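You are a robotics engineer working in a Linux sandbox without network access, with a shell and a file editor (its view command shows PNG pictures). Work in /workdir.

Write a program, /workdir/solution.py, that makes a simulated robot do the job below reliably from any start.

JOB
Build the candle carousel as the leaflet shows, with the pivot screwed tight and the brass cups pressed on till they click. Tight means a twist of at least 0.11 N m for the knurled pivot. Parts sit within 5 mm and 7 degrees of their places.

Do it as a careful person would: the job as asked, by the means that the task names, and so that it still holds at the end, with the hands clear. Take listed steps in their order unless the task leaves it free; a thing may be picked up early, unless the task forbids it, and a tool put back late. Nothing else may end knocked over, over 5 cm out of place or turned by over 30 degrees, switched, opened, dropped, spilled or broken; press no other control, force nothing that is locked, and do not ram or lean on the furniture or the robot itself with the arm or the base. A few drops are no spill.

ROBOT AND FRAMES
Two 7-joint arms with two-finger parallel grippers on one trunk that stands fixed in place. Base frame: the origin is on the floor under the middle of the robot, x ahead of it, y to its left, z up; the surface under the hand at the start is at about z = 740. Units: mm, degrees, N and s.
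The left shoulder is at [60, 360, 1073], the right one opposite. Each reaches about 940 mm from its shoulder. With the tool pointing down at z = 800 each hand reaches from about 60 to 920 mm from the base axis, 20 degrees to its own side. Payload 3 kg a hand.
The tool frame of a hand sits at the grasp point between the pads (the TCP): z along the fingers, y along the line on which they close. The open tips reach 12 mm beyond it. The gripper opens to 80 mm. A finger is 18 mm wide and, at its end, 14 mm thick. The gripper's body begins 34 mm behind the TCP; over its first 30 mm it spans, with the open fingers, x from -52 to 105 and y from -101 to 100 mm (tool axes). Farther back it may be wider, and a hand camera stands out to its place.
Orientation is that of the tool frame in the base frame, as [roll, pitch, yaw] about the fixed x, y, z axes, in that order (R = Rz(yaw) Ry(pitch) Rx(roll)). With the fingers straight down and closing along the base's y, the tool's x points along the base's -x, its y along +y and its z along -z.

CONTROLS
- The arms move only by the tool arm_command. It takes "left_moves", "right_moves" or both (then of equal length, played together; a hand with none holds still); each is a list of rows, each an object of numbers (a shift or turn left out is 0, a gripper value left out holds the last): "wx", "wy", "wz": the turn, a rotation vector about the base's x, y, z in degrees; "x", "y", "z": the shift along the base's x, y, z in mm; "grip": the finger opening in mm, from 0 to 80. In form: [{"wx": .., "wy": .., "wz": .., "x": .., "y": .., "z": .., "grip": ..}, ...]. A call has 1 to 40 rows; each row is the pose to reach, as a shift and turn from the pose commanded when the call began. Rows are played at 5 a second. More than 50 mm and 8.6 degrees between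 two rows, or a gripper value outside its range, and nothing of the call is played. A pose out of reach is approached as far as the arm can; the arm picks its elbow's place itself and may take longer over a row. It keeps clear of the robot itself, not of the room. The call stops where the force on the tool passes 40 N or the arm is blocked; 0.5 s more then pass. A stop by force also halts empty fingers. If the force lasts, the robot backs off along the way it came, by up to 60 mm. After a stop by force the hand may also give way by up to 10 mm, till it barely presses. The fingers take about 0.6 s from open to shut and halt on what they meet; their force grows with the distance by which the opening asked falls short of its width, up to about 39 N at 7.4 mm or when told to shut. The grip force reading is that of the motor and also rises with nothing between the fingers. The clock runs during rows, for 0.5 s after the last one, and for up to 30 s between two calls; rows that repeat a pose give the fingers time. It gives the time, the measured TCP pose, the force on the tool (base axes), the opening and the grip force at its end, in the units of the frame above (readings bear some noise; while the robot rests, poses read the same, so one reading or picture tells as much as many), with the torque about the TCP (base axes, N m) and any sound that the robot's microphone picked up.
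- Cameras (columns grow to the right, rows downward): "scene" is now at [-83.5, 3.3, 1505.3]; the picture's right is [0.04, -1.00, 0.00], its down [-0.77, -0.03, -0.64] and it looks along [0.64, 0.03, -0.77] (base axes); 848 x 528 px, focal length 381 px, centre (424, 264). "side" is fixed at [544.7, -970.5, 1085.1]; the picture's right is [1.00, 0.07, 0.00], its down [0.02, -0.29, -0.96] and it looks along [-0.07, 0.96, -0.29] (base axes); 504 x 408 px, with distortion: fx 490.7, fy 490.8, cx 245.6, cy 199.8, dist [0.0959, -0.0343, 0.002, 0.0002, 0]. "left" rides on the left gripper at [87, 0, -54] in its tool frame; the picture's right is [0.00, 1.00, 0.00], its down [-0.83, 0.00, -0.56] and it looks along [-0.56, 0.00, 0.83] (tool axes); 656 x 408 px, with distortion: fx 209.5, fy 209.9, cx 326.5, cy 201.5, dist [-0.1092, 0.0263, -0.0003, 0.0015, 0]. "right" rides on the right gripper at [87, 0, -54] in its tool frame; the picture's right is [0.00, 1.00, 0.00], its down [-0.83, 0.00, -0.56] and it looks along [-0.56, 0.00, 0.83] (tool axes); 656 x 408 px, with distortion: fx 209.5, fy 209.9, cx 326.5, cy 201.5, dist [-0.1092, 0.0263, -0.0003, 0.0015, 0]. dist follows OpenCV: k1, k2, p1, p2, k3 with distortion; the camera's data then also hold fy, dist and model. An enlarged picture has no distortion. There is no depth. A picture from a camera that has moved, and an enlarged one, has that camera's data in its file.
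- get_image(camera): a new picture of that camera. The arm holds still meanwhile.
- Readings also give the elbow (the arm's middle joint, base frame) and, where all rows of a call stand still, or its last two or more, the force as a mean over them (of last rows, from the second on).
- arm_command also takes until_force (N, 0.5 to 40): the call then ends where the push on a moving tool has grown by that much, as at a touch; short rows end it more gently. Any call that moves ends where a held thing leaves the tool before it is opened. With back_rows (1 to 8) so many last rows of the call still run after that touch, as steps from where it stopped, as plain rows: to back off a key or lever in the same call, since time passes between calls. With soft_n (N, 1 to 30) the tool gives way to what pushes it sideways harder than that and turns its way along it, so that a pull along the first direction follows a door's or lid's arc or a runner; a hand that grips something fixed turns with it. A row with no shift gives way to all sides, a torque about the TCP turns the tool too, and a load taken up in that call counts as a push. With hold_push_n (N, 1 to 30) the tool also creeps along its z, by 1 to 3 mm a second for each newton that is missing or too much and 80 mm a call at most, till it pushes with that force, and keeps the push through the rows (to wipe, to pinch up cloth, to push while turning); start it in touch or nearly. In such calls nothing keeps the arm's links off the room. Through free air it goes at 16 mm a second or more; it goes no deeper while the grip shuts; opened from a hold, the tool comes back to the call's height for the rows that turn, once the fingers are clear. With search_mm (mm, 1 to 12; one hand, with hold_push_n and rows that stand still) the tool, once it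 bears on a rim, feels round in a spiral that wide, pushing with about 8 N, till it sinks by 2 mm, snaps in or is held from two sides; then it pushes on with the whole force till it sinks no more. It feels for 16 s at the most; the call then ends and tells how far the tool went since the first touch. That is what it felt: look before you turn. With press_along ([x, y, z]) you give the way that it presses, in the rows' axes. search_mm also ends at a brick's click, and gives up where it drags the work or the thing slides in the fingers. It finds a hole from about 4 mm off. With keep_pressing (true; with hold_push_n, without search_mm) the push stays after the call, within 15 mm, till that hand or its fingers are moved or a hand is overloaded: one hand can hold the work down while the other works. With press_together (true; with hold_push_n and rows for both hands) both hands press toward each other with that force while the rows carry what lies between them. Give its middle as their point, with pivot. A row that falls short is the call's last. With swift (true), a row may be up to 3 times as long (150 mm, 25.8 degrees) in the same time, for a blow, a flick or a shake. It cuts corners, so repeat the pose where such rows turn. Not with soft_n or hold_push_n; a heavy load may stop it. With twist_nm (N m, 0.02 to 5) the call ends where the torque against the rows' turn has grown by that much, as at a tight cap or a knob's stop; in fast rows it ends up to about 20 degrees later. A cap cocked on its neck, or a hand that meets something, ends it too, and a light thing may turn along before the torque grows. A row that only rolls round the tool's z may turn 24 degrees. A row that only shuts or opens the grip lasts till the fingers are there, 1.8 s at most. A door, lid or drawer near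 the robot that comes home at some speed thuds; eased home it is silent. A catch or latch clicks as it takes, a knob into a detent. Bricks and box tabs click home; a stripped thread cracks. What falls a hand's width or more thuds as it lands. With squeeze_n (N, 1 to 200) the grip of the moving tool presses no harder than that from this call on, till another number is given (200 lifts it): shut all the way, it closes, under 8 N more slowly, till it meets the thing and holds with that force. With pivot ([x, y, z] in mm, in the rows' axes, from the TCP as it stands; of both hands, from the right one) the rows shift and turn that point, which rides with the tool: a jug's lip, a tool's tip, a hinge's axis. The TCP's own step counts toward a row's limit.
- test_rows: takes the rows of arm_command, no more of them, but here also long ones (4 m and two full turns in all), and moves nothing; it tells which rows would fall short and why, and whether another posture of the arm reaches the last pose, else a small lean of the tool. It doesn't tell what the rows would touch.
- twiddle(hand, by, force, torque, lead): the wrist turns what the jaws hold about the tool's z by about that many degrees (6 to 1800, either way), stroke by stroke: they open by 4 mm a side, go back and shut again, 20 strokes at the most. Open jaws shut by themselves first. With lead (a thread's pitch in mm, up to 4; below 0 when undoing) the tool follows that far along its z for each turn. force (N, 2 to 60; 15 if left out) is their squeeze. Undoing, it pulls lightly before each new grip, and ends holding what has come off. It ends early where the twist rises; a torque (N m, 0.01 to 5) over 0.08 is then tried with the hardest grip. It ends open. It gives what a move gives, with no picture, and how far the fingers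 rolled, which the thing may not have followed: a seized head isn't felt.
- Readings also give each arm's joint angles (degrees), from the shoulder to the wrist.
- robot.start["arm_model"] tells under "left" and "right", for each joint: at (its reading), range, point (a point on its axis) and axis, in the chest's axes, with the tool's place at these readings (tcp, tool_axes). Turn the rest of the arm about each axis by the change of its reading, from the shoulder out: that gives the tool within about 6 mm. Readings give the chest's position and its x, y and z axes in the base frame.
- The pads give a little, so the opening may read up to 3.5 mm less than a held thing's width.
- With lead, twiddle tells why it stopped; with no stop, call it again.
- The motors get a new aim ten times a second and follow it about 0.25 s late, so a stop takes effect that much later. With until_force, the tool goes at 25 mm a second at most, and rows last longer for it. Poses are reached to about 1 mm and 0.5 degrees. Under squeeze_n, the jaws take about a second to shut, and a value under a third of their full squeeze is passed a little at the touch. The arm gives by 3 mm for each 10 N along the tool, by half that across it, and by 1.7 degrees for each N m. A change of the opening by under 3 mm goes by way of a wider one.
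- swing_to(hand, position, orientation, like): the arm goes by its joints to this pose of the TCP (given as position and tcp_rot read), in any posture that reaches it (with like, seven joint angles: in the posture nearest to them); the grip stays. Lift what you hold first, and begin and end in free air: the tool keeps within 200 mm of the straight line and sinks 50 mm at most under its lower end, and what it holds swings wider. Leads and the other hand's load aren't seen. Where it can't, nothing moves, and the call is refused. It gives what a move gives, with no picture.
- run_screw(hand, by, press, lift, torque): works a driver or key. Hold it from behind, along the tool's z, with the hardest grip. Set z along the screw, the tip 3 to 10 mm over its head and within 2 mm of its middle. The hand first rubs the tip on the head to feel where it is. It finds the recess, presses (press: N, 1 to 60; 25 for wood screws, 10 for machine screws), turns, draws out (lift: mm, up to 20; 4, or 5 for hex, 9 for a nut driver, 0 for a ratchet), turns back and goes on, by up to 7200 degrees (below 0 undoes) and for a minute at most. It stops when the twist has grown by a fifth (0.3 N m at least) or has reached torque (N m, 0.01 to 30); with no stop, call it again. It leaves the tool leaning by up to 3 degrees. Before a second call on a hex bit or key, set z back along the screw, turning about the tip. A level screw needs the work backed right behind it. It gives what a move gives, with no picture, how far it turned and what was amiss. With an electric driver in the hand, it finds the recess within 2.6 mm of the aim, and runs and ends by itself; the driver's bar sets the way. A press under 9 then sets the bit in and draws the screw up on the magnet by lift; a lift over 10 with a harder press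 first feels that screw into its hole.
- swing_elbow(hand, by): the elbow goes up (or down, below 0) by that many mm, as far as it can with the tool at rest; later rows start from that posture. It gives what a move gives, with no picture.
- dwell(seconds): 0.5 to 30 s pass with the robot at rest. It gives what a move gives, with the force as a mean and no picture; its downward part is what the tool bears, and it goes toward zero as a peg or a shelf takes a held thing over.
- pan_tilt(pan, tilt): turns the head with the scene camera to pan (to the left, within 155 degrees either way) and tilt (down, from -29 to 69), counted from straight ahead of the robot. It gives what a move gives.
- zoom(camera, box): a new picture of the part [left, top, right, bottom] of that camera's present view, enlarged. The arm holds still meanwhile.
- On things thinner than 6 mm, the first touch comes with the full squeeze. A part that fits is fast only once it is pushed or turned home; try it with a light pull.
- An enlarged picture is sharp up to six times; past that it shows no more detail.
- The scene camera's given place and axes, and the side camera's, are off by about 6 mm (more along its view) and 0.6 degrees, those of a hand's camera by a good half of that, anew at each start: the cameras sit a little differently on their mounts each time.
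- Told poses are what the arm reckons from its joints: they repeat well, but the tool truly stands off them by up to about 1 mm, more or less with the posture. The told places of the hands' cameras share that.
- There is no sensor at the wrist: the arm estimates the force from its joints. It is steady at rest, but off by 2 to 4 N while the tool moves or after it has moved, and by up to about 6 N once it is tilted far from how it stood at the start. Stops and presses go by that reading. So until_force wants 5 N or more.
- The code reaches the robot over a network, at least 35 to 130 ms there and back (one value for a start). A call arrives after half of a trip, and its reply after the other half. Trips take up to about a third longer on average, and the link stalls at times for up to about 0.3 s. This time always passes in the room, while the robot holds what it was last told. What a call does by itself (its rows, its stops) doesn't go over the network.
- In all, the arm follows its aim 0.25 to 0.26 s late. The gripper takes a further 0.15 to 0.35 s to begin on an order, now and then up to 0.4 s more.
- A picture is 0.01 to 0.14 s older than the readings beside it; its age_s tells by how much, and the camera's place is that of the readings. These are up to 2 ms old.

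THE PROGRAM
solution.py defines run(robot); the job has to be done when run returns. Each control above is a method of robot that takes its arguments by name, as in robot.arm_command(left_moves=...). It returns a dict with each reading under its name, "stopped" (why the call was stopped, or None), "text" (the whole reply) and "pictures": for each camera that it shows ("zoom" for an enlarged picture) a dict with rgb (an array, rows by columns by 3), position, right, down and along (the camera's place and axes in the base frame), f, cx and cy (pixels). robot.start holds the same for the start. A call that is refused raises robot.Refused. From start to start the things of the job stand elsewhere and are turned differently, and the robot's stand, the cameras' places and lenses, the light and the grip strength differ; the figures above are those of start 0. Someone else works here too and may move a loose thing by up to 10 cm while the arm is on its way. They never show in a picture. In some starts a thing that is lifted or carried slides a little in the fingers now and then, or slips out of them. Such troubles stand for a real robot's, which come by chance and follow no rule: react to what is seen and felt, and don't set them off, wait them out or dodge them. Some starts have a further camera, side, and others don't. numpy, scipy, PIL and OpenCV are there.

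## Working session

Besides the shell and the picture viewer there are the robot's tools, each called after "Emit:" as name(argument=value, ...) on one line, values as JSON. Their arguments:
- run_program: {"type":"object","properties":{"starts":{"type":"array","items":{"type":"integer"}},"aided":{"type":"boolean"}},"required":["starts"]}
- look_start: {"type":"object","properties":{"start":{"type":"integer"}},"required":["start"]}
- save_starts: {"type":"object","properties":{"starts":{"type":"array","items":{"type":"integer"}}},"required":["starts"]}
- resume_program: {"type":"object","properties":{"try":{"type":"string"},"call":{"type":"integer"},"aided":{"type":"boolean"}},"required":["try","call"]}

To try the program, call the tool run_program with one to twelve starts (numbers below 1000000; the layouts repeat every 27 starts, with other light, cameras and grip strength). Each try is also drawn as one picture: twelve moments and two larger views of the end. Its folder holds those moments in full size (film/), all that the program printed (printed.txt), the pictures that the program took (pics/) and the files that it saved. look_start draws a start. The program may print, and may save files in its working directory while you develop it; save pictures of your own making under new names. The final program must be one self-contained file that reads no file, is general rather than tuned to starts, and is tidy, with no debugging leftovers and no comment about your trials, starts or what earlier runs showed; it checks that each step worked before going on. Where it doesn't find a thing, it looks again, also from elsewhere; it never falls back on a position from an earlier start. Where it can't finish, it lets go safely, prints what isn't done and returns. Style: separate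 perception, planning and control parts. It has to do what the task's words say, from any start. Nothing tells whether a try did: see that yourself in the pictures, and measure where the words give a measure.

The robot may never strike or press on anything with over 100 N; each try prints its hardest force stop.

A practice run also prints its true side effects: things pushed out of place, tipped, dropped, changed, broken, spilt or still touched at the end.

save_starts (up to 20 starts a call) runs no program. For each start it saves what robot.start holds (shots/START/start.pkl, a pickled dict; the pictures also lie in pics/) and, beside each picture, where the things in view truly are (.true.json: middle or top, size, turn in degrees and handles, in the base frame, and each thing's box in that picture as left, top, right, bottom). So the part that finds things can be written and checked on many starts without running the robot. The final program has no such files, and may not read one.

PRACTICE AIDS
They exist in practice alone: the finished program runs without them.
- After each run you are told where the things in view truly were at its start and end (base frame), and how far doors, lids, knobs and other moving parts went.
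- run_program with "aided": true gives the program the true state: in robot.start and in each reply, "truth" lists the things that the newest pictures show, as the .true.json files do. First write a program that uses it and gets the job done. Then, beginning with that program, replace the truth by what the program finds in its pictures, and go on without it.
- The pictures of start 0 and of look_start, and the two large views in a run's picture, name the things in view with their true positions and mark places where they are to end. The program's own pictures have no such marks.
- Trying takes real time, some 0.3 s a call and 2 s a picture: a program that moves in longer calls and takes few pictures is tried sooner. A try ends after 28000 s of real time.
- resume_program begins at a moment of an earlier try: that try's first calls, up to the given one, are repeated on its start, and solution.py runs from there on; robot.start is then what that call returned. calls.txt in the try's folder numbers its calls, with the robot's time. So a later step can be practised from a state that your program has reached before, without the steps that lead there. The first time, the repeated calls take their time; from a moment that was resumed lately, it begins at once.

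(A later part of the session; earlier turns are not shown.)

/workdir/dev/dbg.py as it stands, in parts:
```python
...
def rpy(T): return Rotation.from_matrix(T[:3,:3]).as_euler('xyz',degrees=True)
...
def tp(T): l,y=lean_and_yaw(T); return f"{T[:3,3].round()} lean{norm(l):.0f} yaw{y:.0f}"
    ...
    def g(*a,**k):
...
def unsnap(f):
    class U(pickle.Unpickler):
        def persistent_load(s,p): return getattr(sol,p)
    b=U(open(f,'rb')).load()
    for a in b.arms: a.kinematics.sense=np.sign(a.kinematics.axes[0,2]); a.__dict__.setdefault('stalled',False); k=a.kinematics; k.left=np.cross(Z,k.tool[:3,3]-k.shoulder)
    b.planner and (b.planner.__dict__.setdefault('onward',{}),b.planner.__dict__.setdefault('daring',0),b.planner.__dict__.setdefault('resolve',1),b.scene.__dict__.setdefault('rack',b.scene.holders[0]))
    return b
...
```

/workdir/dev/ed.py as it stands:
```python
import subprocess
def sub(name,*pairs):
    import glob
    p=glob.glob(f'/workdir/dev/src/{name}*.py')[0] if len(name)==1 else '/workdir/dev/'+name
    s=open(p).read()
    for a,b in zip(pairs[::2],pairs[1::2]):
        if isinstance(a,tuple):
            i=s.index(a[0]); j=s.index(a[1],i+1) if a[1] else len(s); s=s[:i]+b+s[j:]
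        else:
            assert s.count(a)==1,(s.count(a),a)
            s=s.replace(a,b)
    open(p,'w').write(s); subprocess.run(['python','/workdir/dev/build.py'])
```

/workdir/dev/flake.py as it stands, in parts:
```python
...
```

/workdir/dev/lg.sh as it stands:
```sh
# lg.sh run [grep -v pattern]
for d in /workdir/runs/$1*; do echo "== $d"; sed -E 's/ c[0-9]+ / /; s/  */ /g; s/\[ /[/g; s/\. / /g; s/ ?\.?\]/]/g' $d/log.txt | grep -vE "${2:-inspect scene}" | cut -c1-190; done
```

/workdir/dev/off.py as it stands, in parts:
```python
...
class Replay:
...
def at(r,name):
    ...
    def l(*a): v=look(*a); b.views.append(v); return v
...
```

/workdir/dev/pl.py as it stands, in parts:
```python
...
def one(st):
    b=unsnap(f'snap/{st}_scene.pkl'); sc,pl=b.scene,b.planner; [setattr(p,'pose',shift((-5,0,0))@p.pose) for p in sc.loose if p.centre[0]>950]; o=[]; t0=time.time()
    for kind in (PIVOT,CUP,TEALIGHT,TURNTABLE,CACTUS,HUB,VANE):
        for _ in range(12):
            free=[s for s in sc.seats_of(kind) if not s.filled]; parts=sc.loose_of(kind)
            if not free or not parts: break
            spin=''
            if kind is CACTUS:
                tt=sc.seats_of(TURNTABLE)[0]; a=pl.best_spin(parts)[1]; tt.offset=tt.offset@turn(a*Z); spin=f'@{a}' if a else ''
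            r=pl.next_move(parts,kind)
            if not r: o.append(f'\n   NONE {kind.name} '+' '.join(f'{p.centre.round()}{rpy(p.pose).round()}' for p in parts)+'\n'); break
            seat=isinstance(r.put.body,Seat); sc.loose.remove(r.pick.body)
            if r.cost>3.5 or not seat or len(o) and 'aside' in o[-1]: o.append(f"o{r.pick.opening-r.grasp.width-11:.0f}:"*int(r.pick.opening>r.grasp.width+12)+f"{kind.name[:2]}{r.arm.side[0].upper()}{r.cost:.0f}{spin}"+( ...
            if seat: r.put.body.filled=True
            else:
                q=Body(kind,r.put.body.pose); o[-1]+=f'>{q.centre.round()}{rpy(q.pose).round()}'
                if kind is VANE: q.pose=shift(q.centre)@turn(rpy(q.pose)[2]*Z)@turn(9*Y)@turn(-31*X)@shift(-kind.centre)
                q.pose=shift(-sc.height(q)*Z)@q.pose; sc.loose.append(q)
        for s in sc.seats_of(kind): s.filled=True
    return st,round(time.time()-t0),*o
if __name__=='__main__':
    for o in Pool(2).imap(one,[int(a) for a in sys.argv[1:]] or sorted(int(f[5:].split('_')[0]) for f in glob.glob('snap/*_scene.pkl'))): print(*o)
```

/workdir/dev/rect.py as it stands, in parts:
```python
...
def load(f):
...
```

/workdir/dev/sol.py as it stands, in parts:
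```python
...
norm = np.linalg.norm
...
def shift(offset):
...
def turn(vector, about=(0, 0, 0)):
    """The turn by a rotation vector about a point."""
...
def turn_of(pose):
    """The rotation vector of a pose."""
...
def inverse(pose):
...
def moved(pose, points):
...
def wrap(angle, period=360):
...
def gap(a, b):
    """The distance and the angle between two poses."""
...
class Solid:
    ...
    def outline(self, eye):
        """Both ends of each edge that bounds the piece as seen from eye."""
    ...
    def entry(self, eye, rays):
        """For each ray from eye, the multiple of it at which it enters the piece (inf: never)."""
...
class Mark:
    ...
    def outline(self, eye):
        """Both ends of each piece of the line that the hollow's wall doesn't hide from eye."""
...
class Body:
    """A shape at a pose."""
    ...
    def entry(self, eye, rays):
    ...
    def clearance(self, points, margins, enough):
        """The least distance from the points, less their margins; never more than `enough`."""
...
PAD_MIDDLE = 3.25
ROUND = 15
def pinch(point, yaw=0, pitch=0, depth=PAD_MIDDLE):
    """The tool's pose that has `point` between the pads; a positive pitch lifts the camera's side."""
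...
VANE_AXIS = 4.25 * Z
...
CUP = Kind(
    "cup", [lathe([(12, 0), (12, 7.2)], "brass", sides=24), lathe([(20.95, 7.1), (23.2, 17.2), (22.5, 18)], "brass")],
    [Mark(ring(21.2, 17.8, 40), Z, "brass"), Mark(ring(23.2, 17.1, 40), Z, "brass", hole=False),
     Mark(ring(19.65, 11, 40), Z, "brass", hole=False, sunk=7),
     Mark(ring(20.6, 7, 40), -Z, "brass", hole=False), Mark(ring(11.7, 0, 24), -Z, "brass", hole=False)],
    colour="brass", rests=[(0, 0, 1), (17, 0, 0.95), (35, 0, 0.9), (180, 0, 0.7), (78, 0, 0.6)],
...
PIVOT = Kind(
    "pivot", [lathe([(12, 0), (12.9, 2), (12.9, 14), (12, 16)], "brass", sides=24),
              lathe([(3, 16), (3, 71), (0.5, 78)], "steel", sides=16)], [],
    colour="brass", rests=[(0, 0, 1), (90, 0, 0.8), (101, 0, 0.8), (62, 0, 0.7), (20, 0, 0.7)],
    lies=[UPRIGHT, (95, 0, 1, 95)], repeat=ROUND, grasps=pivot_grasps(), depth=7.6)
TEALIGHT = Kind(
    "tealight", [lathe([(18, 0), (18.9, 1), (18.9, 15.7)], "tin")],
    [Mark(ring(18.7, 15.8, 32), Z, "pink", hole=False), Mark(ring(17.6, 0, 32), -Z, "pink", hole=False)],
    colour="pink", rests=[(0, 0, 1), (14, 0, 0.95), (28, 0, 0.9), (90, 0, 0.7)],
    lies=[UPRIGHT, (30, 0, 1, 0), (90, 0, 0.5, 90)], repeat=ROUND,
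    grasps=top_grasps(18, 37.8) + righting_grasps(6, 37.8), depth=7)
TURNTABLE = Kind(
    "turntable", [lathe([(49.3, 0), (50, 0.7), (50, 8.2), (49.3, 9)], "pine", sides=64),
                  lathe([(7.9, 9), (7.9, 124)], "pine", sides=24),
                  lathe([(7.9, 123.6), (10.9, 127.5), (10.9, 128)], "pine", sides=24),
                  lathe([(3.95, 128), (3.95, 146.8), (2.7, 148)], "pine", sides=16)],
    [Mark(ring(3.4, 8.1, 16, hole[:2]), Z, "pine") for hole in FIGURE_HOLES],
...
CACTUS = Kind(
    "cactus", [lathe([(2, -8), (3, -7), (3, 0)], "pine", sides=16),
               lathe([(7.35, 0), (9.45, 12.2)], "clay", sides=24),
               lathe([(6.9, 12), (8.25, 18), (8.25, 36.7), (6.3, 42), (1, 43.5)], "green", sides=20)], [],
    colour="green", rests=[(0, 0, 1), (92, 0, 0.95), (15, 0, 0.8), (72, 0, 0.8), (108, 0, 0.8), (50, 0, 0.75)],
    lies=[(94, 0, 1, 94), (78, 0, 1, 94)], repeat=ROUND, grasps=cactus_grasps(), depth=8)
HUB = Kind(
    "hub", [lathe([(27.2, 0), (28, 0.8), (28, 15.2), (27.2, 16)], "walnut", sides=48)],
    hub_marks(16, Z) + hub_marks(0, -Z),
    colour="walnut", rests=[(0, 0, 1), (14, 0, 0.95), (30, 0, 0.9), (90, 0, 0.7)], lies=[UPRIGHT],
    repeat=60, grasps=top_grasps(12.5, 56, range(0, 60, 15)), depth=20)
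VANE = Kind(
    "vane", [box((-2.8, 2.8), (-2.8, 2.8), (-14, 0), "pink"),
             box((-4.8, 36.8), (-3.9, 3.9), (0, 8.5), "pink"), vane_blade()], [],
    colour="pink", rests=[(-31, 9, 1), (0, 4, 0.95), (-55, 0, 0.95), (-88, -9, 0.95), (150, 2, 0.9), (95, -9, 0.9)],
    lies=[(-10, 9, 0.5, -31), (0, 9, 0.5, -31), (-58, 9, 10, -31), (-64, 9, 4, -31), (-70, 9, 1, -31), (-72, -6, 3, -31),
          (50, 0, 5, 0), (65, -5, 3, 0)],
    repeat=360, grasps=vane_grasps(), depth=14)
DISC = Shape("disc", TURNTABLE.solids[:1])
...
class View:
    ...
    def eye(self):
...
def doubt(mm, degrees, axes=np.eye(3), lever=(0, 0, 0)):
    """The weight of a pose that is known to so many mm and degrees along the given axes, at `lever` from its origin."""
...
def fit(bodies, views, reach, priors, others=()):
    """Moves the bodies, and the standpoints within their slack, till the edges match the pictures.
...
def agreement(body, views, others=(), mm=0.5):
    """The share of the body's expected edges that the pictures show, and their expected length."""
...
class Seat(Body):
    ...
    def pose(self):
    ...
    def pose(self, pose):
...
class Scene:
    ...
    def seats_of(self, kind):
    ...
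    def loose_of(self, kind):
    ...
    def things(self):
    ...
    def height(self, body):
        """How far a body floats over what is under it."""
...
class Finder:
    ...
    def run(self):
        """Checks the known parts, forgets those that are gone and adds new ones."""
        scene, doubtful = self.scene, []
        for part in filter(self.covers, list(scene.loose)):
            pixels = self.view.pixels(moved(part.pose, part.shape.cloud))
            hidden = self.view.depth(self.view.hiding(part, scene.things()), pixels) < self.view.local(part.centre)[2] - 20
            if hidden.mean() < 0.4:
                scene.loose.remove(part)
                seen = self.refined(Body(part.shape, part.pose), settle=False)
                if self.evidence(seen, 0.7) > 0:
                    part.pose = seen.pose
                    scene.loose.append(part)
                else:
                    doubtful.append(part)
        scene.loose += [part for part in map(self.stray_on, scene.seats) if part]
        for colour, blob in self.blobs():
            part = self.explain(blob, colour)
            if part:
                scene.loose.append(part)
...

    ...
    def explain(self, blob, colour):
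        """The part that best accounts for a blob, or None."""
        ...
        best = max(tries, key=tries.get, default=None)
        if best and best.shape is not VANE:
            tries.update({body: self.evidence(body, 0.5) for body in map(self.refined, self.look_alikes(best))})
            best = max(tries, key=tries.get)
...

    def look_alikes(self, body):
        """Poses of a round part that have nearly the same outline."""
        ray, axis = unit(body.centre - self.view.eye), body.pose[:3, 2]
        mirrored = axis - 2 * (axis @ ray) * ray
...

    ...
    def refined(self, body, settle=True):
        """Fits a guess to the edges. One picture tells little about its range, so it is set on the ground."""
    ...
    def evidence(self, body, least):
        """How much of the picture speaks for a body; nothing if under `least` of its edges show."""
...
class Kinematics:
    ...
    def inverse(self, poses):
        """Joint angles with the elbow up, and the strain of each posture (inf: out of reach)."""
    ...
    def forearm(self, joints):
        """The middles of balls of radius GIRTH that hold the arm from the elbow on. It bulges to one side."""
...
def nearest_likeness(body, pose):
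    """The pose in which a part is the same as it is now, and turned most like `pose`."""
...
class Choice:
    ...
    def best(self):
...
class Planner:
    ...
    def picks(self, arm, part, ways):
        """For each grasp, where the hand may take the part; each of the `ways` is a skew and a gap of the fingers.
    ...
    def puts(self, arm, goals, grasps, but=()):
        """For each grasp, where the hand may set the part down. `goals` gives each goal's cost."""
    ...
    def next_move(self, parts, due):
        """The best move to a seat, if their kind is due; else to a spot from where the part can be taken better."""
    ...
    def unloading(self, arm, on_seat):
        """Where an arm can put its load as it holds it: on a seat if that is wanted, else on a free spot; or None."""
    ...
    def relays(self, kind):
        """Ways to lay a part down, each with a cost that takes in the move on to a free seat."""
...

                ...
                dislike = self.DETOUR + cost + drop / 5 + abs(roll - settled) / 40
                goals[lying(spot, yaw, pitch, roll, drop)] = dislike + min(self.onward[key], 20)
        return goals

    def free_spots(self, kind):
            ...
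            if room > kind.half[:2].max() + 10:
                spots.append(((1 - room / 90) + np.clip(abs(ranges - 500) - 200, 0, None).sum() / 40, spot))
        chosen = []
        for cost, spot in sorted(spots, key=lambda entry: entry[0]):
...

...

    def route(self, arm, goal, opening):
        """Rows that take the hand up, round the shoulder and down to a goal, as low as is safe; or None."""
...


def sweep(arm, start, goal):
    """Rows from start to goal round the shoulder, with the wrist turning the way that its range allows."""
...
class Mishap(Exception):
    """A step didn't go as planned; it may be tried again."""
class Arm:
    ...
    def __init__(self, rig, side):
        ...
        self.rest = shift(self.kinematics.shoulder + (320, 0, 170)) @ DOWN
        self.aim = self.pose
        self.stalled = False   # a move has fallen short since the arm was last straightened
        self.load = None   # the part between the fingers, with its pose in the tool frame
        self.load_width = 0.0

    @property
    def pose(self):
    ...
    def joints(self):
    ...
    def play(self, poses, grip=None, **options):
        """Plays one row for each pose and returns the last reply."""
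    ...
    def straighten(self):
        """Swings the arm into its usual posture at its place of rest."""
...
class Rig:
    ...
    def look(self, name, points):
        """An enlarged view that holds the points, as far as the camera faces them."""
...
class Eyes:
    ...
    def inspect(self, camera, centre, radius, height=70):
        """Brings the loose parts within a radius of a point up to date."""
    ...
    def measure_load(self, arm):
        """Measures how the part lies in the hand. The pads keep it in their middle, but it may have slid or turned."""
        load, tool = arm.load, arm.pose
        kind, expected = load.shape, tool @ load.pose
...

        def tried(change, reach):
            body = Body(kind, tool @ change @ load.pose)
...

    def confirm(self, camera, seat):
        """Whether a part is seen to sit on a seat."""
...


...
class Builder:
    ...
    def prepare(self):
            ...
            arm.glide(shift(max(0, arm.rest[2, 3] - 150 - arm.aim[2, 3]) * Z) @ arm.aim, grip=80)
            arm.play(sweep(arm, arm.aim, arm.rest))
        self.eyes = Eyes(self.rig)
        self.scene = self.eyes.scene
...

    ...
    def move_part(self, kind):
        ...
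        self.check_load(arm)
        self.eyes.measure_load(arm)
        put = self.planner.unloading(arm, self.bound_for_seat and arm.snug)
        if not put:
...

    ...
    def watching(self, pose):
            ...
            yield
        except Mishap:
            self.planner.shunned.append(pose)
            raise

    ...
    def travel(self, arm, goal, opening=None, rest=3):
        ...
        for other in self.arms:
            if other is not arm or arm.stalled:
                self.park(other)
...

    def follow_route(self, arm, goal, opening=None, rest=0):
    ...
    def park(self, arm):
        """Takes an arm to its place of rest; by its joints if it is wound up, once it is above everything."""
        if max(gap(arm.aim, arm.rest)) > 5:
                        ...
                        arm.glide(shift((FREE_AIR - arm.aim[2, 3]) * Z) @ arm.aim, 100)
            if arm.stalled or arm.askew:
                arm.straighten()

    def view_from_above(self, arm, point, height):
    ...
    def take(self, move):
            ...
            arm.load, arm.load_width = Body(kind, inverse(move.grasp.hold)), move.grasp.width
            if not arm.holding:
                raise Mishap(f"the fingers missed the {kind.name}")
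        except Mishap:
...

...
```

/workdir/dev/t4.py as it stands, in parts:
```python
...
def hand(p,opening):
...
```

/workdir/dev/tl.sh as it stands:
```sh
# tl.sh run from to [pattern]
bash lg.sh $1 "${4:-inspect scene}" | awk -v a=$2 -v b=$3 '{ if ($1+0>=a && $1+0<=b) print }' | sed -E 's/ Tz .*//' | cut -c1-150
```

```bash
cd /workdir/dev; bash tl.sh 028_start5 840 975 | cut -c1-125 | awk 'NR<16 || /lower|>>|plan|study/' ; echo; bash tl.sh 028_start5 1130 1226 | cut -c1-135 | head -24; bash tl.sh 028_start14 680 715 | sed -E "s/stopped in row//; s/\(left hand\): the arm was//" | cut -c1-130;  bash tl.sh 028_start14 915 960 'trying'| cut -c1-130; grep '!!.*blocked' ../runs/028*/log.txt | sed -E 's/stopped in.*blocked//; s/; the comm.*one//'
```

```text
848s #587 load vane w7.8 0.02 d [0 0 0] [0 0 0]
854s #589 load vane w7.8 0.07 d [0 0 0] [0 0 0]
854s #592 holder hub [633.8 42.6 911.5] t0.5 y-124.7 0.77/148 [-0.3 -0.3 128]
859s #594 load vane w7.8 0.07 d [0 0 0] [0 0 0]
859s #597 holder hub [634.1 42.2 911.2] t0.1 y-124.6 0.72/150 [0 0.1 127.7]
868s #603 lower 15.2/1 12.4/1 11.8/4 6.4/8 6.6/3 False
870s #605 load vane w7.8 0.06 d [0 0 0] [0 0 0]
870s #608 holder hub [633.7 42.1 911.3] t0.1 y-124.8 0.59/140 [0.2 0.1 127.7]
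879s #614 lower 15.6/-0 12.8/-0 10.7/-0 6.8/6 7.1/1 False
880s #616 load vane w7.8 0.06 d [0 0 0] [0 0 0]
880s #619 holder hub [634.1 41.8 911.4] t0.2 y-125.0 0.59/148 [0.2 0.1 127.7]
889s #625 lower 15.0/1 12.8/0 9.9/0 6.4/7 6.6/2 False
891s #627 load vane w7.8 0.07 d [0 0 0] [0 0 0]
891s #630 holder hub [633.8 41.9 911.5] t0.1 y-125.0 0.65/143 [0.2 -0.1 127.7]
900s #636 lower 14.5/0 12.6/0 10.0/-0 6.3/6 6.5/2 False
912s #647 lower 14.9/-1 12.2/-1 9.8/-0 6.0/5 6.2/3 False
922s #658 lower 15.9/0 12.3/1 10.4/0 6.2/4 6.5/0 False
934s #669 lower 15.6/-1 13.3/-0 10.3/-0 5.8/6 6.2/1 False
949s #685 lower 14.8/-1 12.7/-1 10.1/-0 6.2/5 6.4/2 False
950s #686 >> trying again: the vane doesn't go onto its seat
958s #691 lower 5.0/4 5.1/0 False
962s #695 study vane [494.9 -80 762.3] [151.8 9.2 88.3] 0.90 moved [0.4 0.6] ([497.0, -80.0, 755.0], 88.0, 31)
962s #695 plan vane 4 left cost 3.8 pick [412 229 761] lean24 yaw41 2.2 put [630 0 939] lean12 yaw-95 1.4 
971s #698 study vane [433.9 242.3 751] [-28.3 4.1 42.3] 0.93 moved [1.6 0.5] ([433.0, 243.0, 751.0], 42.0, 29)
971s #698 plan vane 1 left cost 2.8 pick [414 229 762] lean24 yaw41 1.2 put [672 59 939] lean12 yaw25 1.3 

1136s #788 load vane w7.0 0.75 d [0 -0.1 0.1] [0.3 -1 -0.2]
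1142s #790 load vane w7.0 0.92 d [-0.1 -0 0.1] [0.5 -0.1 0.1]
1142s #793 holder hub [633.9 41.8 911.6] t0.3 y-125.9 0.90/614 [-0.3 0.2 128.2]
1146s #795 load vane w7.0 0.96 d [0.2 -0 -0.2] [0.2 0.1 0.1]
1146s #798 holder hub [634 41.9 911.6] t0.6 y-126.1 0.83/606 [-0.2 0.1 128.3]
1158s #807 lower 14.1/-1 12.0/-0 9.5/-0 2.5/0 0.4/0 0.2/3 0.0/5 0.1/2 False
1161s #812 holder hub [633.9 42 911.8] t0.4 y-126.0 0.92/618 [-0.3 0.1 128.2]
1161s #813 confirm vane True [627.2 -23.2 928.7] ([626.0, -23.0, 926.0], -96.0, 3)
1161s #813 >> a vane is in place
1161s #813 plan vane 1 right cost 18.7 pick [498 -105 770] lean23 yaw-97 8.3 put [511 -200 774] lean38 yaw4 6.9 ASIDE
1200s #818 study vane [494.3 -78 761.9] [149.4 9.9 88.8] 0.86 moved [0.7 0.4] ([497.0, -80.0, 755.0], 88.0, 31)
1200s #818 plan vane 1 right cost 17.7 pick [497 -103 770] lean20 yaw-96 7.2 put [511 -200 774] lean38 yaw4 7.0 ASIDE
1224s #823 load vane w10.7 0.84 d [0.4 1.2 -3.2] [44.2 0.6 19.8]
1224s #823 >> trying again: there is no place for the vane as it is held
1224s #824 load vane w10.7 0.82 d [0.1 0 -0] [0.4 -0.1 0.2]
1224s #824 >> trying again: there is no place for the vane as it is held
1224s #825 load vane w10.7 0.82 d [-0.1 -0 0.1] [-0.1 0 -0.1]
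1224s #825 >> trying again: there is no place for the vane as it is held
1224s #826 load vane w10.7 0.82 d [0.1 0 -0] [0.3 -0 0.1]
1224s #826 >> trying again: there is no place for the vane as it is held
1224s #827 load vane w10.7 0.82 d [-0 -0 -0] [0 -0 -0]
1224s #827 >> trying again: there is no place for the vane as it is held
1224s #828 load vane w10.7 0.82 d [-0 -0 0] [-0.1 0 -0.1]
1224s #828 >> trying again: there is no place for the vane as it is held
688s #511 lower 20.7/-3 18.7/-2 16.2/-2 9.6/-0 1.2/-1 0.2/1 0.2/3 0.2/-1 False
691s #515 holder turntable [632.5 -109.2 783.2] t0.1 y113.1 0.84/297 [0 0.4 15.8]
691s #516 confirm hub True [632.6 -109 919.2] ([632.0, -109.0, 919.0], 83.0, 0)
691s #516 >> a hub is in place
691s #516 plan vane 6 left cost 3.0 pick [518 218 784] lean3 yaw-90 1.5 put [600 -84 938] lean0 yaw-37 1.5 
702s #518 !! left [' 5  blocked; the commanded pose is now the measured one'] [446.8 313.1 1154] [28.4 -32.4 -17
702s #518 >> trying again: the left arm stopped:  5  blocked; the commanded pose is now the measured one
702s #518 plan vane 6 left cost 3.0 pick [622 218 784] lean3 yaw-90 1.5 put [600 -84 938] lean0 yaw-37 1.5 
707s #521 study vane [624 243 771.9] [0.8 5.3 90] 0.99 moved [0.5 0.4] ([624.0, 242.0, 771.0], 90.0, 6)
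707s #521 plan vane 1 left cost 2.2 pick [624 220 786] lean5 yaw-90 0.5 put [638 -68 940] lean0 yaw-97 1.5 
714s #526 load vane w7.3 0.99 d [-0.4 -0.1 0.6] [0.1 1 0.2]
915s #679 lower 15.2/1 12.7/0 9.9/1 2.6/0 0.7/1 0.6/3 0.5/6 0.6/2 False
918s #684 holder hub [632.3 -109.1 910.9] t0.4 y112.0 0.84/643 [0.5 0.2 128]
918s #685 confirm vane True [684 -149.5 927.5] ([684.0, -150.0, 926.0], -38.0, 3)
918s #685 >> a vane is in place
918s #685 plan vane 1 left cost 3.4 pick [470 327 763] lean3 yaw4 2.8 put [601 -84 940] lean12 yaw-38 0.0 
928s #688 study vane [448 326.9 747.9] [-23.3 9.2 -176.5] 0.98 moved [0.6 1.4] ([449.0, 327.0, 747.0], -177.0, 25)
928s #688 plan vane 1 left cost 2.5 pick [471 327 764] lean3 yaw4 2.0 put [601 -84 940] lean12 yaw-38 0.0 
936s #693 load vane w7.3 0.98 d [-0.3 0.1 1.5] [0.3 4.5 -0.4]
939s #694 !! left ['stopped in row 5 (left hand): the arm was blocked (forearm on something outside); the commanded pose is now th
939s #695 load vane w7.3 0.98 d [0.1 -0.1 -0.1] [0.1 0.1 0.1]
941s #696 !! left ['stopped in row 2 (left hand): the arm was blocked (forearm on something outside); the commanded pose is now th
941s #697 load vane w7.3 0.99 d [-0 -0 0.1] [0.1 0.1 0.1]
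942s #698 !! left ['stopped in row 2 (left hand): the arm was blocked (forearm on something outside); the commanded pose is now th
942s #699 load vane w7.3 0.96 d [0 -0 -0] [0.1 0 0]
944s #700 !! left ['stopped in row 2 (left hand): the arm was blocked (forearm on something outside); the commanded pose is now th
944s #701 load vane w7.3 0.96 d [0 -0 -0] [0.1 0 0.1]
946s #702 !! left ['stopped in row 3 (left hand): the arm was blocked (forearm on something outside); the commanded pose is now th
946s #703 load vane w7.3 0.96 d [-0 -0 -0] [0.1 -0 0]
950s #705 load vane w7.3 0.96 d [0.3 -0 -0.4] [0.1 0 0.1]
950s #708 holder hub [632.8 -109.2 910.8] t0.2 y111.9 0.80/211 [0.4 0.1 127.8]
955s #710 load vane w7.3 0.94 d [0 -0 0.1] [0.1 0.1 0.1]
955s #713 holder hub [632.7 -109.2 910.8] t0.4 y112.1 0.84/203 [0.2 -0.1 128.1]
../runs/028_start14/log.txt:603s #445 c79   !! left [''] [ 487.9  275.1 1167.6] [ 39.9 -24.9 -24.3 127.6 -10.2  75.4  -3. ] 19.4
../runs/028_start14/log.txt:619s #454 c80   !! left [''] [ 476.9  285.2 1173.9] [ 34.6 -26.8 -20.3 128.8  -9.2  76.4  -2.3] 19.4
../runs/028_start14/log.txt:654s #485 c87   !! left [''] [ 461.3  300.7 1185.6] [ 28.8 -29.6 -16.4 129.9  -8.3  78.3  -1.1] 19.4
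../runs/028_start14/log.txt:668s #494 c88   !! left [''] [ 432.1  326.  1206.7] [ 25.8 -35.3 -15.5 131.1  -9.   82.9   3.2] 19.4
../runs/028_start14/log.txt:702s #518 c96   !! left [''] [ 446.8  313.1 1154. ] [ 28.4 -32.4 -17.7 136.4  -9.4  74.9  -6. ] 19.4
../runs/028_start14/log.txt:791s #585 c119   !! left [''] [ 468.4  295.4 1188.7] [ 35.1 -28.8 -21.1 128.  -10.1  79.4  -2.4] 15.3
../runs/028_start14/log.txt:806s #594 c120   !! left [' (forearm on something outside)'] [ 464.8  296.3 1189.9] [ 34.7 -29.2 -20.7 128.2 -10.2  79.9  -1.6] 15.3
../runs/028_start14/log.txt:939s #694 c153   !! left [' (forearm on something outside)'] [470.8 326.3 925. ] [ 60.2 -13.1 -57.  150.7 -19.2  40.8  22.7] 7.3
../runs/028_start14/log.txt:941s #696 c153   !! left [' (forearm on something outside)'] [470.6 325.  942.4] [ 58.2 -16.2 -54.4 149.9 -21.6  44.4  24.6] 7.3
../runs/028_start14/log.txt:942s #698 c154   !! left [' (forearm on something outside)'] [470.3 322.4 945.8] [ 58.  -16.6 -53.6 149.7 -22.   45.3  25. ] 7.3
../runs/028_start14/log.txt:944s #700 c154   !! left [' (forearm on something outside)'] [470.4 323.7 946.9] [ 52.  -15.1 -47.4 149.8 -19.1  44.9  22.8] 7.3
../runs/028_start14/log.txt:946s #702 c154   !! left [' (forearm on something outside)'] [469.1 322.  970.5] [ 44.7 -17.1 -39.2 148.8 -17.4  49.   21.9] 7.3
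../runs/028_start14/log.txt:993s #752 c170   !! left [' (forearm on something outside)'] [ 498.1  261.8 1170.5] [ 44.5 -23.1 -27.1 125.2 -10.7  75.6   9.6] 80.0
```

```bash
cd /workdir/dev; cat > jj.py <<'F'
from off import *
run,a,b=sys.argv[1],int(sys.argv[2]),int(sys.argv[3]); last=np.zeros(7)
for f in sorted(glob.glob(f'/workdir/runs/{run}/snap/*.pkl'),key=lambda f:int(os.path.basename(f).split('_')[0])):
    n=int(os.path.basename(f).split('_')[0])
    if a<=n<=b:
        B=unsnap(f); A=B.arms[0]
        if abs(A.joints-last).max()>8:
            last=A.joints; k=A.kinematics
            print(n,tp(A.pose),A.joints.round().astype(int),k.inverse([A.pose])[0][0].round().astype(int)[:3],'wall %.0f'%(B.scene.origin[1,3]+650-68-k.forearm(A.joints[None])[:,1].max()))
F
python jj.py 028_start14 395 752 | sed -E 's/  */ /g; s/\. / /g'; python sh.py 028_start5 582 587 695 818 823
```

```text
399 [ 380 360 1243.] lean0 yaw0 [ 7 -42 -4 131 -3 91 4] [ 0 -42 0] wall 36
434 [ 633 -110 982.] lean0 yaw157 [ 36 40 5 73 -4 67 -162] [39 40 0] wall 274
442 [ 632 -110 981.] lean0 yaw-83 [ 50 41 -16 73 11 68 -49] [39 40 0] wall 304
446 [ 488 275 1168.] lean0 yaw-23 [ 40 -25 -24 128 -10 75 -3] [ 11 -22 0] wall 45
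486 [ 461 300 1186.] lean0 yaw-17 [ 29 -30 -16 130 -8 78 -1] [ 8 -28 0] wall 39
519 [622 222 839.] lean3 yaw-90 [ 31 27 -17 121 20 34 -91] [13 25 1] wall 159
527 [638 -67 976.] lean1 yaw-97 [ 47 36 -14 82 10 62 -66] [36 35 0] wall 280
552 [812 236 816.] lean16 yaw158 [ 16 54 -6 75 -14 45 -180] [13 54 -2] wall 163
558 [822 249 809.] lean8 yaw157 [ 9 56 0 72 -7 46 -189] [10 56 -1] wall 129
560 [ 628 -149 974.] lean1 yaw-97 [ 47 47 -9 62 6 72 -58] [42 47 0] wall 315
586 [ 468 295 1189.] lean0 yaw-21 [ 35 -29 -21 128 -10 79 -2] [ 9 -27 0] wall 35
620 [786 194 818.] lean20 yaw-18 [ 19 60 -17 63 36 69 -25] [ 8 59 2] wall 150
628 [670 -94 975.] lean13 yaw23 [ 63 47 -36 74 16 61 54] [40 41 -1] wall 337
653 [517 224 838.] lean15 yaw90 [ 63 20 -46 140 58 34 59] [12 14 4] wall 184
659 [520 210 832.] lean6 yaw90 [ 70 24 -49 138 49 32 72] [16 15 2] wall 207
661 [ 658 -129 977.] lean1 yaw-38 [ 55 52 -28 58 22 74 -7] [39 49 0] wall 331
686 [473 328 817.] lean4 yaw4 [ 55 16 -45 149 34 26 -17] [ 4 11 1] wall 111
694 [471 326 925.] lean3 yaw3 [ 60 -13 -57 151 -19 41 23] [ 5 -7 0] wall 30
700 [470 324 947.] lean4 yaw3 [ 52 -15 -47 150 -19 45 23] [ 6 -10 0] wall 32
702 [469 322 970.] lean4 yaw3 [ 45 -17 -39 149 -17 49 22] [ 6 -13 0] wall 34
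704 [600 -83 975.] lean8 yaw-38 [ 56 39 -22 78 14 74 -6] [39 37 0] wall 307
746 [ 616 1 1057.] lean0 yaw-33 [ 55 23 -26 92 11 68 -7] [33 21 0] wall 247
752 [ 498 262 1170.] lean0 yaw-12 [ 44 -23 -27 125 -11 76 10] [ 13 -20 0] wall 46
```

View /workdir/v/a.png

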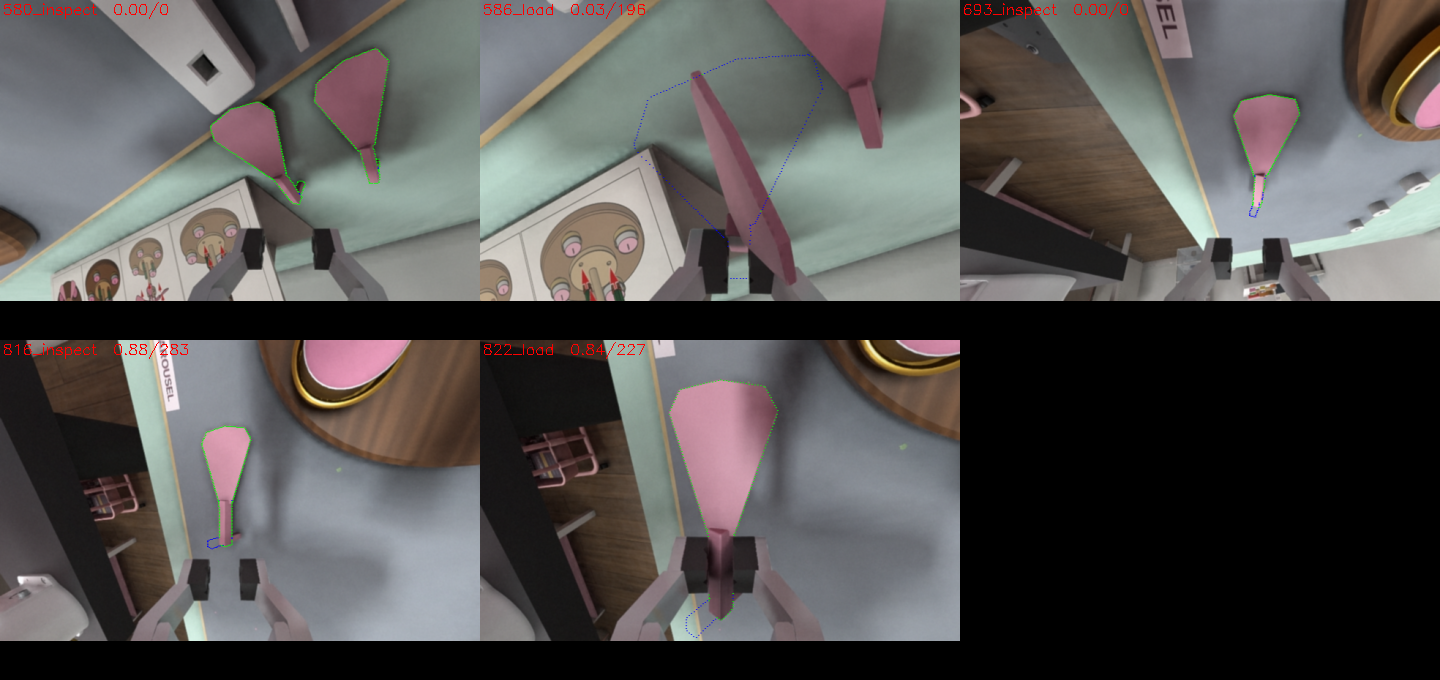

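```bash
cd /workdir/dev; bash tl.sh 028_start5 820 845 | tail -3; cat > t17.py <<'F'
from off import *
b=at('028_start5','586_load'); arm=next(a for a in b.arms if a.load); tool=arm.pose; L=arm.load.pose; V=[b.rig.look(arm.side,np.zeros((1,3)))]; pads=tool@shift(3.25*Z)
print(rpy(L),L[:3,3])
for roll in (-90,90):
  for pitch in (-20,0,20):
    body=Body(VANE,tool@turn(pitch*Y,3.25*Z)@L@turn(roll*X,VANE_AXIS)); p0=body.pose
    for reach,r in ((5,.2),(10,2)):
        body.pose=p0; fit([body],V,reach,[doubt((reach,.005,reach),(r,2*reach,r),tool[:3,:3],pads[:3,3]-body.pose[:3,3])]); print(roll,pitch,reach,'%.2f'%agreement(body,V,(),.35)[0],(inverse(tool)@body.pose)[:3,3],turn_of(inverse(tool)@body.pose@inverse(inverse(tool)@p0)))
b=at('028_start5','816_inspect'); pl=b.planner; p=b.scene.loose_of(VANE)[0]; print(rpy(p.pose),p.centre)
goals=pl.relays(VANE); print(sorted(np.round(list(goals.values()),1))[::12])
for arm in b.arms:
    P=pl.picks(arm,p,((0,11),(0,4.5))); gs=[g for g in VANE.grasps if g.width==5.6]; Q=pl.puts(arm,goals,gs,[p])
    print(arm.side,' '.join(f'{a.bound:.0f}/{a.best.cost:.0f}>{q.bound:.0f}/{q.best.cost:.0f}' for a,q in zip(P[-len(gs):],Q) if a.bound<99).replace('inf','-'))
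F
python t17.py
```

```text
828s #582 study vane [802.9 326.4 751.2] [-31 3.7 173.2] 0.98 moved [0.2 0.7] ([802.0, 327.0, 751.0], 173.0, 29)
828s #582 plan vane 1 left cost 5.9 pick [825 324 764] lean18 yaw-32 4.1 put [637 84 940] lean12 yaw-95 1.3 
[180.  12.   0.] [-19.5   0.   17.4]
-90 -20 5 0.09 [-22.5   4.3  -1.1] [ 0.   1.5 -0.1]
-90 -20 10 0.15 [-24.2   5.8   6.9] [-1.5 11.7 -3.7]
-90 0 5 0.13 [-20.3   4.3   8.9] [ 0.  -1.2 -0.1]
-90 0 10 0.98 [-18.2   4.8  23.3] [-3.2 15.2 -0. ]
-90 20 5 0.48 [-23.    4.3  27.1] [-0.2 -4.3  0.2]
-90 20 10 0.97 [-18.3   5.1  23.1] [-3.3 -5.   0.4]
90 -20 5 0.10 [-22.6  -4.2  -0.7] [ 0.   2.  -0.1]
90 -20 10 0.24 [-13.9  -2.5  12.3] [ 1.1 16.7 -4.7]
90 0 5 0.17 [-17.4  -4.2  11.7] [-0.   5.1 -0. ]
90 0 10 0.98 [-18.2  -3.7  23.8] [-3.2 15.2  0. ]
90 20 5 0.47 [-23.2  -4.3  27.3] [-0.2 -4.3  0.2]
90 20 10 0.97 [-18.2  -3.4  23.5] [-3.3 -5.   0.4]
[151.8   9.2  88.3] [494.9 -80.  762.3]
[np.float64(4.2), np.float64(4.6), np.float64(4.9), np.float64(5.2), np.float64(5.4), np.float64(5.4), np.float64(5.4), np.float64(5.5), np.float64(5.6), np.float64(5.8), np.float64(6.2), np.float64(6.4), np.float64(6.7), np.float64(7.0), np.float64(7.1), np.float64(7.7)]
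left 2/3>8/- 2/2>8/- 3/->7/- 3/3>7/- 2/2>-/- 2/2>-/- 1/->-/- 1/2>-/- 2/->-/- 2/3>-/- 1/->-/- 1/->-/- 1/->-/- 1/->-/- 1/->8/- 1/->8/- 1/->9/- 1/->9/- 1/->7/- 1/->7/- 1/->7/- 1/->7/- 1/->6/9 1/->6/8 1/->7/- 1/->7/- 2/->6/7 2/->6/6 1/->6/8 1/->6/8
right 3/3>8/- 3/3>8/- 4/->8/- 4/4>8/- 2/2>-/- 2/2>-/- 1/1>-/- 1/1>-/- 1/1>-/- 1/1>-/- 1/1>-/- 1/1>-/- 1/->9/- 1/->9/- 1/->9/- 1/->9/- 1/->7/- 1/->7/- 1/->8/- 1/->8/10 1/->7/8 1/->7/7 1/->7/9 1/->7/8 1/->6/7 1/->6/6 1/->7/8 1/->7/8 2/->6/6 2/->6/6 1/->7/7 1/->7/7
```

```bash
cd /workdir/dev; grep -h -A7 'plan.* 1 .*ASIDE' ../runs/028*/log.txt | grep -E 'ASIDE|study|load' | sed -E 's/ c[0-9]+ / /; s/  */ /g' | cut -c1-140 | head -24; cat > e1.py <<'F'
from ed import sub
sub('b',('''    colour="pink", rests=[(-31, 9, 1)''','''    repeat=360'''),'''    colour="pink", rests=[(-31, 9, 1), (0, 4, 0.95), (-55, 0, 0.95), (-88, -9, 0.95), (150, 2, 0.93), (95, -9, 0.9)],
    lies=[(-10, 9, 0.5, -31), (0, 9, 0.5, -31), (20, 6, 4, -31), (-40, 9, 5, -31), (-58, 9, 10, -31), (-64, 9, 4, -31),
          (-68, 9, 2, -31), (-100, -9, 4, -88), (70, -5, 4, 95), (100, -9, 4, 95), (170, 2, 1, 150)],
''')
sub('f','min(self.onward[key], 20)','min(self.onward[key], 15 + abs(settled) / 5)',
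'''                spots.append(((1 - room / 90) + np.clip(abs(ranges - 500) - 200, 0, None).sum() / 40, spot))
''','''                overhung = max(0, 2 - norm(spot - scene.base.centre) / 130)
                spots.append((1 - room / 90 + overhung + np.clip(abs(ranges - 520) - 220, 0, None).sum() / 40, spot))
''',
'''    def route(self, arm, goal, opening):''','''    def cramped(self, arm):
        """Whether the elbow may meet the wall. It swings out behind the shoulder when rows draw the hand in."""
        return self.scene.wall.clearance(arm.kinematics.shoulder[None], np.zeros(1), 300) < 300

    def needs_unwinding(self, arm, goal):
        """Whether a cramped arm has to turn its shoulder far for a goal that lies close to it."""
        joints = arm.kinematics.inverse([shift(max(0, 1000 - goal[2, 3]) * Z) @ goal])[0][0]
        return self.cramped(arm) and joints[1] < 3 and abs(arm.joints[0]) > abs(joints[0]) + 15

    def route(self, arm, goal, opening):''')
sub('g','''        self.aim = self.pose
        self.stalled''','''        self.outlook = pinch(self.kinematics.shoulder * (1, 0.7, 1) + (570, 0, 70))
        self.aim = self.pose
        self.stalled''','''        self.load_width = 0.0
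''','''        self.load_width = 0.0
        self.load_lay = np.eye(4)   # its pose before the fingers closed on it
''')
sub('i','''            if other is not arm or arm.stalled:''','''            if other is not arm or arm.stalled or self.planner.needs_unwinding(arm, goal):''',
('''        """Takes an arm to its place of rest;''','''            except Mishap:
                if arm.pose'''),'''        """Takes an arm to its place of rest: the last of the way by its joints, if it is wound up or cramped."""
        if max(gap(arm.aim, arm.rest)) > 5:
            cramped = self.planner.cramped(arm)
            try:
                self.follow_route(arm, arm.outlook if cramped else arm.rest)
''','if arm.stalled or arm.askew:','if cramped or arm.stalled or arm.askew:',
'''            if not arm.holding:
                raise Mishap(f"the fingers missed''','''            arm.load_lay = inverse(pose) @ nearest_likeness(part, pose @ arm.load.pose)
            if not arm.holding:
                raise Mishap(f"the fingers missed''',
'''        self.eyes.measure_load(arm)
        put = self.planner.unloading(arm, self.bound_for_seat and arm.snug)''','''        seen = self.eyes.measure_load(arm) or arm.load.shape is not VANE
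        put = self.planner.unloading(arm, self.bound_for_seat and arm.snug and seen)''',
'''            arm.play(sweep(arm, arm.aim, arm.rest))
''','''            arm.straighten()
''')
sub('h',('''        def tried(change, reach):''','''    def confirm'''),'''        def tried(change, reach, twist=roll):
            body = Body(kind, tool @ change @ load.pose)
            lever = pads[:3, 3] - body.pose[:3, 3]
            fit([body], views, reach, [doubt((reach, across, reach), (twist, 2 * reach, twist), tool[:3, :3], lever)])
            pose = nearest_likeness(body, expected) if kind.repeat == ROUND else body.pose
            distance, angle = gap(pads, pose @ inverse(expected) @ pads)
            surprise = distance / 60 + min(angle, 50) / 250 + gap(pose, tool @ arm.load_lay)[1] / 1500
            return agreement(body, views, (), 0.35)[0] - surprise, pose
        tries = [tried(np.eye(4), reach) for reach in (1, 3)]
        pitches = [turn(pitch * Y, PAD_MIDDLE * Z) for pitch in (0, -14, 14, -30, 30)]
        if max(score for score, _ in tries) < 0.8:
            tries += [tried(pitch @ shift(z * Z), 5) for pitch in pitches for z in (0, 5)]
            tries += [tried(shift(x * X), 5) for x in (-6, 6)]
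        if max(score for score, _ in tries) < 0.6:
            rolls = [load.pose @ turn(angle * X, VANE_AXIS) @ inverse(load.pose)
                     for angle in ((0, -90, -50, -30, 30, 50, 90) if kind is VANE else (0,))]
            tries += [tried(pitch @ rolled, 10, max(roll, 2)) for pitch in pitches[:3] for rolled in rolls]
        score, pose = max(tries, key=lambda entry: entry[0])
        if score > 0.42:
            load.pose = inverse(tool) @ pose
        return score > 0.42

''','''        """Measures how the part lies in the hand. The pads keep it in their middle, but it may have slid or turned."""
''','''        """Measures how the part lies in the hand, and returns whether it was seen.

        The pads keep it in their middle, but it may have slid or turned.
        """
''')
sub('d','''                seen = self.refined(Body(part.shape, part.pose), settle=False)
''','''                seen = self.refined(Body(part.shape, part.pose), settle=False)
                if part.shape is VANE:
                    seen = max([seen, *map(self.refined, self.look_alikes(seen))], key=lambda b: self.evidence(b, 0.5))
''','''        if best and best.shape is not VANE:
''','''        if best:
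''','''        """Poses of a round part that have nearly the same outline."""
''','''        """Poses of a part that have nearly the same outline."""
        if body.shape is VANE:
            return [Body(VANE, body.pose @ turn(180 * X, VANE_AXIS))]
''')
sub('dbg.py',"a.__dict__.setdefault('stalled',False);","a.__dict__.setdefault('stalled',False); a.__dict__.setdefault('load_lay',a.load.pose if a.load else np.eye(4));")
F
python e1.py; python flake.py | head -3 | cut -c1-80; cat > t17.py <<'F'
from off import *
b=at('028_start5','586_load'); arm=next(a for a in b.arms if a.load); m=arm.load.pose; t=time.time(); print(b.eyes.measure_load(arm),turn_of(arm.load.pose@inverse(m)),time.time()-t)
for n in (693,816):
    b=at('028_start5',f'{n}_inspect'); b.eyes.inspect(*b.eyes.args); p=b.scene.loose_of(VANE)[-1]; print(rpy(p.pose),p.centre)
F
python t17.py
cat > dr.py <<'F'
"""planner dry run for dropped parts: dr.py kind roll pitch"""
from off import *
from multiprocessing import Pool
def one(a):
    seed,name,roll,pitch=a; rng=np.random.default_rng(seed); st=rng.choice([1,2,3,4,5,7,11,15,17,18,19,21,22,23,25,26])
    b=unsnap(f'snap/{st}_scene.pkl'); sc,pl=b.scene,b.planner; kind=getattr(sol,name); order=(PIVOT,CUP,TEALIGHT,TURNTABLE,CACTUS,HUB,VANE); t0=time.time()
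    for k in order[:order.index(kind)+1]:
        for s in sc.seats_of(k): s.filled=True
        sc.loose=[p for p in sc.loose if p.shape is not k]
    for s in sc.seats_of(kind)[::3]: s.filled=False
    def lie(c,yaw,roll,pitch):
        q=Body(kind,shift(c)@turn(yaw*Z)@turn(pitch*Y)@turn(roll*X)@shift(-kind.centre)); q.pose=shift(-sc.height(q)*Z)@q.pose; return q
    while 1:
        q=lie(moved(sc.origin,(rng.uniform(-170,80),rng.uniform(-300,300),0)),rng.uniform(0,360),roll,pitch); c=moved(q.pose,kind.cloud)
        if all(o.clearance(c,np.zeros(len(c)),5)>3 for o in sc.things()): break
    o=[st,(q.centre-sc.base.centre).round()[:2]]; sc.loose.append(q)
    for i in range(6):
        r=pl.next_move([q],kind)
        if not r:
            o.append('NONE'); pl.daring+=1.5
            if pl.daring>3: break
            continue
        pl.daring=0
        if isinstance(r.put.body,Seat): o.append(f'seat{r.cost:.0f}'); break
        e=rpy(r.put.body.pose); L=min(kind.lies,key=lambda l:abs(wrap(l[0]-e[0]))); o.append(f'w{r.grasp.width:.0f}>{L[0]}c{r.cost:.0f}'); sc.loose.remove(q)
        q=lie(r.put.body.centre,e[2],L[3],min(kind.rests,key=lambda x:abs(x[0]-L[3]))[1]); sc.loose.append(q)
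    return *o,f'{time.time()-t0:.0f}s'
if __name__=='__main__':
    for spec in sys.argv[2:]:
        n,r,p=spec.split(','); print(spec)
        for o in Pool(2).imap(one,[(s,n,float(r),float(p)) for s in range(int(sys.argv[1]))]): print('  ',*o)
F
timeout 560 python dr.py 6 VANE,150,2 CUP,180,0 TURNTABLE,108,0
```

```text
456s #327 plan tealight 1 right cost 9.1 pick [ 612. -211. 775.] lean22 yaw46 0.8 put [587. 79. 775.] lean15 yaw-0 6.2 ASIDE
470s #330 study tealight [ 608.9 -213.6 757. ] [ -0. 0. -134.] 0.93 moved [2.6 1.5] ([609.0, -213.0, 757.0], 55.0, 0)
478s #335 load tealight w36.7 0.90 d [ 0.4 0. -0.1] [-0. -0.6 0. ]
483s #337 load tealight w36.4 0.95 d [2.1 0. 4. ] [-0. 0.9 0. ]
485s #340 load tealight w36.4 0.98 d [-0.6 0. 0.4] [-0. -0. 0.]
442s #303 plan tealight 1 right cost 5.3 pick [ 887. -216. 762.] lean25 yaw15 0.9 put [583. -61. 772.] lean24 yaw30 3.9 ASIDE
451s #306 study tealight [ 884.6 -216. 748.2] [ -0. 0.1 -174.8] 0.95 moved [1.1 1.4] ([885.0, -216.0, 748.0], 84.0, 0)
451s #306 plan tealight 1 right cost 4.5 pick [ 883. -216. 763.] lean24 yaw15 0.2 put [583. -61. 772.] lean24 yaw30 3.8 ASIDE
459s #311 load tealight w36.2 0.91 d [ 0.6 -0. -0.4] [ 0. 0.1 -0. ]
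472s #321 study tealight [585.3 -60.3 757.7] [ 0. -0.1 31.3] 0.95 moved [3.3 1.2] ([586.0, -60.0, 757.0], 99.0, 0)
483s #326 study tealight [585.1 -60.7 756.2] [ 0. 0. 30.7] 0.98 moved [2.3 2.4] ([586.0, -60.0, 757.0], 99.0, 0)
492s #331 load tealight w36.5 0.96 d [-0.1 -0. -1.2] [0.2 0.2 0. ]
583s #433 plan cactus 1 right cost 8.0 pick [ 755. -257. 764.] lean0 yaw-34 1.3 put [ 485. -158. 766.] lean0 yaw90 5.6 ASIDE
614s #436 study cactus [ 744. -249.6 758.5] [94. 3.8 55.6] 0.96 moved [1.7 0.8] ([744.0, -250.0, 758.0], 59.0, 93)
614s #436 plan cactus 1 right cost 6.9 pick [ 754. -257. 765.] lean0 yaw-35 0.2 put [ 497. -171. 766.] lean0 yaw-0 5.6 ASIDE
621s #441 load cactus w14.4 0.84 d [-0.6 -0. 1.1] [-0. -0.6 -0. ]
632s #450 study cactus [ 484.5 -170.4 758.5] [-122.4 82.7 -122. ] 0.95 moved [1.7 3.6] ([485.0, -171.0, 758.0], 93.0, 93)
636s #453 study cactus [ 485.5 -170.7 758.6] [-156. 85.5 -155.9] 0.92 moved [1.6 3.6] ([485.0, -171.0, 758.0], 93.0, 93)
642s #458 load cactus w14.4 0.98 d [-1.4 -0. 1.7] [ 0. -0.1 -0. ]
1092s #765 plan vane 1 left cost 10.8 pick [437. 411. 762.] lean7 yaw-93 1.6 put [505. 188. 782.] lean22 yaw-2 6.2 ASIDE
1106s #770 load vane w8.1 0.95 d [0.5 0.1 0.3] [ 0.6 1.8 -0.2]
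1120s #780 study vane [483.4 192.6 755.5] [-29.6 10.2 178.5] 0.99 moved [5.3 5.8] ([482.0, 193.0, 755.0], 178.0, 30)
1129s #783 study vane [483.2 192.9 755.2] [-28. 10.2 178.5] 0.97 moved [0.3 0.2] ([482.0, 193.0, 755.0], 178.0, 30)
1136s #788 load vane w7.0 0.75 d [ 0. -0.1 0.1] [ 0.3 -1. -0.2]
unused __post_init__
long lines [610, 629, 864, 911, 929, 963, 1129, 1130, 1246, 1313, 1314, 1315, 13
True [ 81.8  11.3 -30. ] 1.202366590499878
[152.6   9.1  88.1] [494.6 -79.9 762.7]
[-30.5  10.   88.8] [497.7 -79.4 755.1]
VANE,150,2multiprocessing.pool.RemoteTraceback: 
"""
Traceback (most recent call last):
  File "/workdir/dev/dr.py", line 18, in one
    r=pl.next_move([q],kind)
  File "/workdir/dev/sol.py", line 1365, in next_move
    goals = self.seats(kind) if kind is due else {}
            ~~~~~~~~~~^^^^^^
  File "/workdir/dev/sol.py", line 1360, in seats
    return {seat: 1.5 * seat.imbalance() ** 2 - 1 * (kind is VANE) for seat in self.scene.free_seats(kind)}
                        ~~~~~~~~~~~~~~^^
  File "/workdir/dev/sol.py", line 758, in imbalance
    vanes = {self, *self.holder.fixtures()} if self.shape is VANE else ()
                    ~~~~~~~~~~~~~~~~~~~~^^
  File "/workdir/dev/sol.py", line 763, in fixtures
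    return [rider for rider in self.riders if rider.filled and rider.shape not in (TURNTABLE, HUB)]
                               ^^^^^^^^^^^
AttributeError: 'Seat' object has no attribute 'riders'
"""

The above exception was the direct cause of the following exception:

Traceback (most recent call last):
  File "/workdir/dev/dr.py", line 31, in <module>
    for o in Pool(2).imap(one,[(s,n,float(r),float(p)) for s in range(int(sys.argv[1]))]): print('  ',*o)
             ~~~~~~~~~~~~^^^^^^^^^^^^^^^^^^^^^^^^^^^^^^^^^^^^^^^^^^^^^^^^^^^^^^^^^^^^^^^^
AttributeError: 'Seat' object has no attribute 'riders'
```

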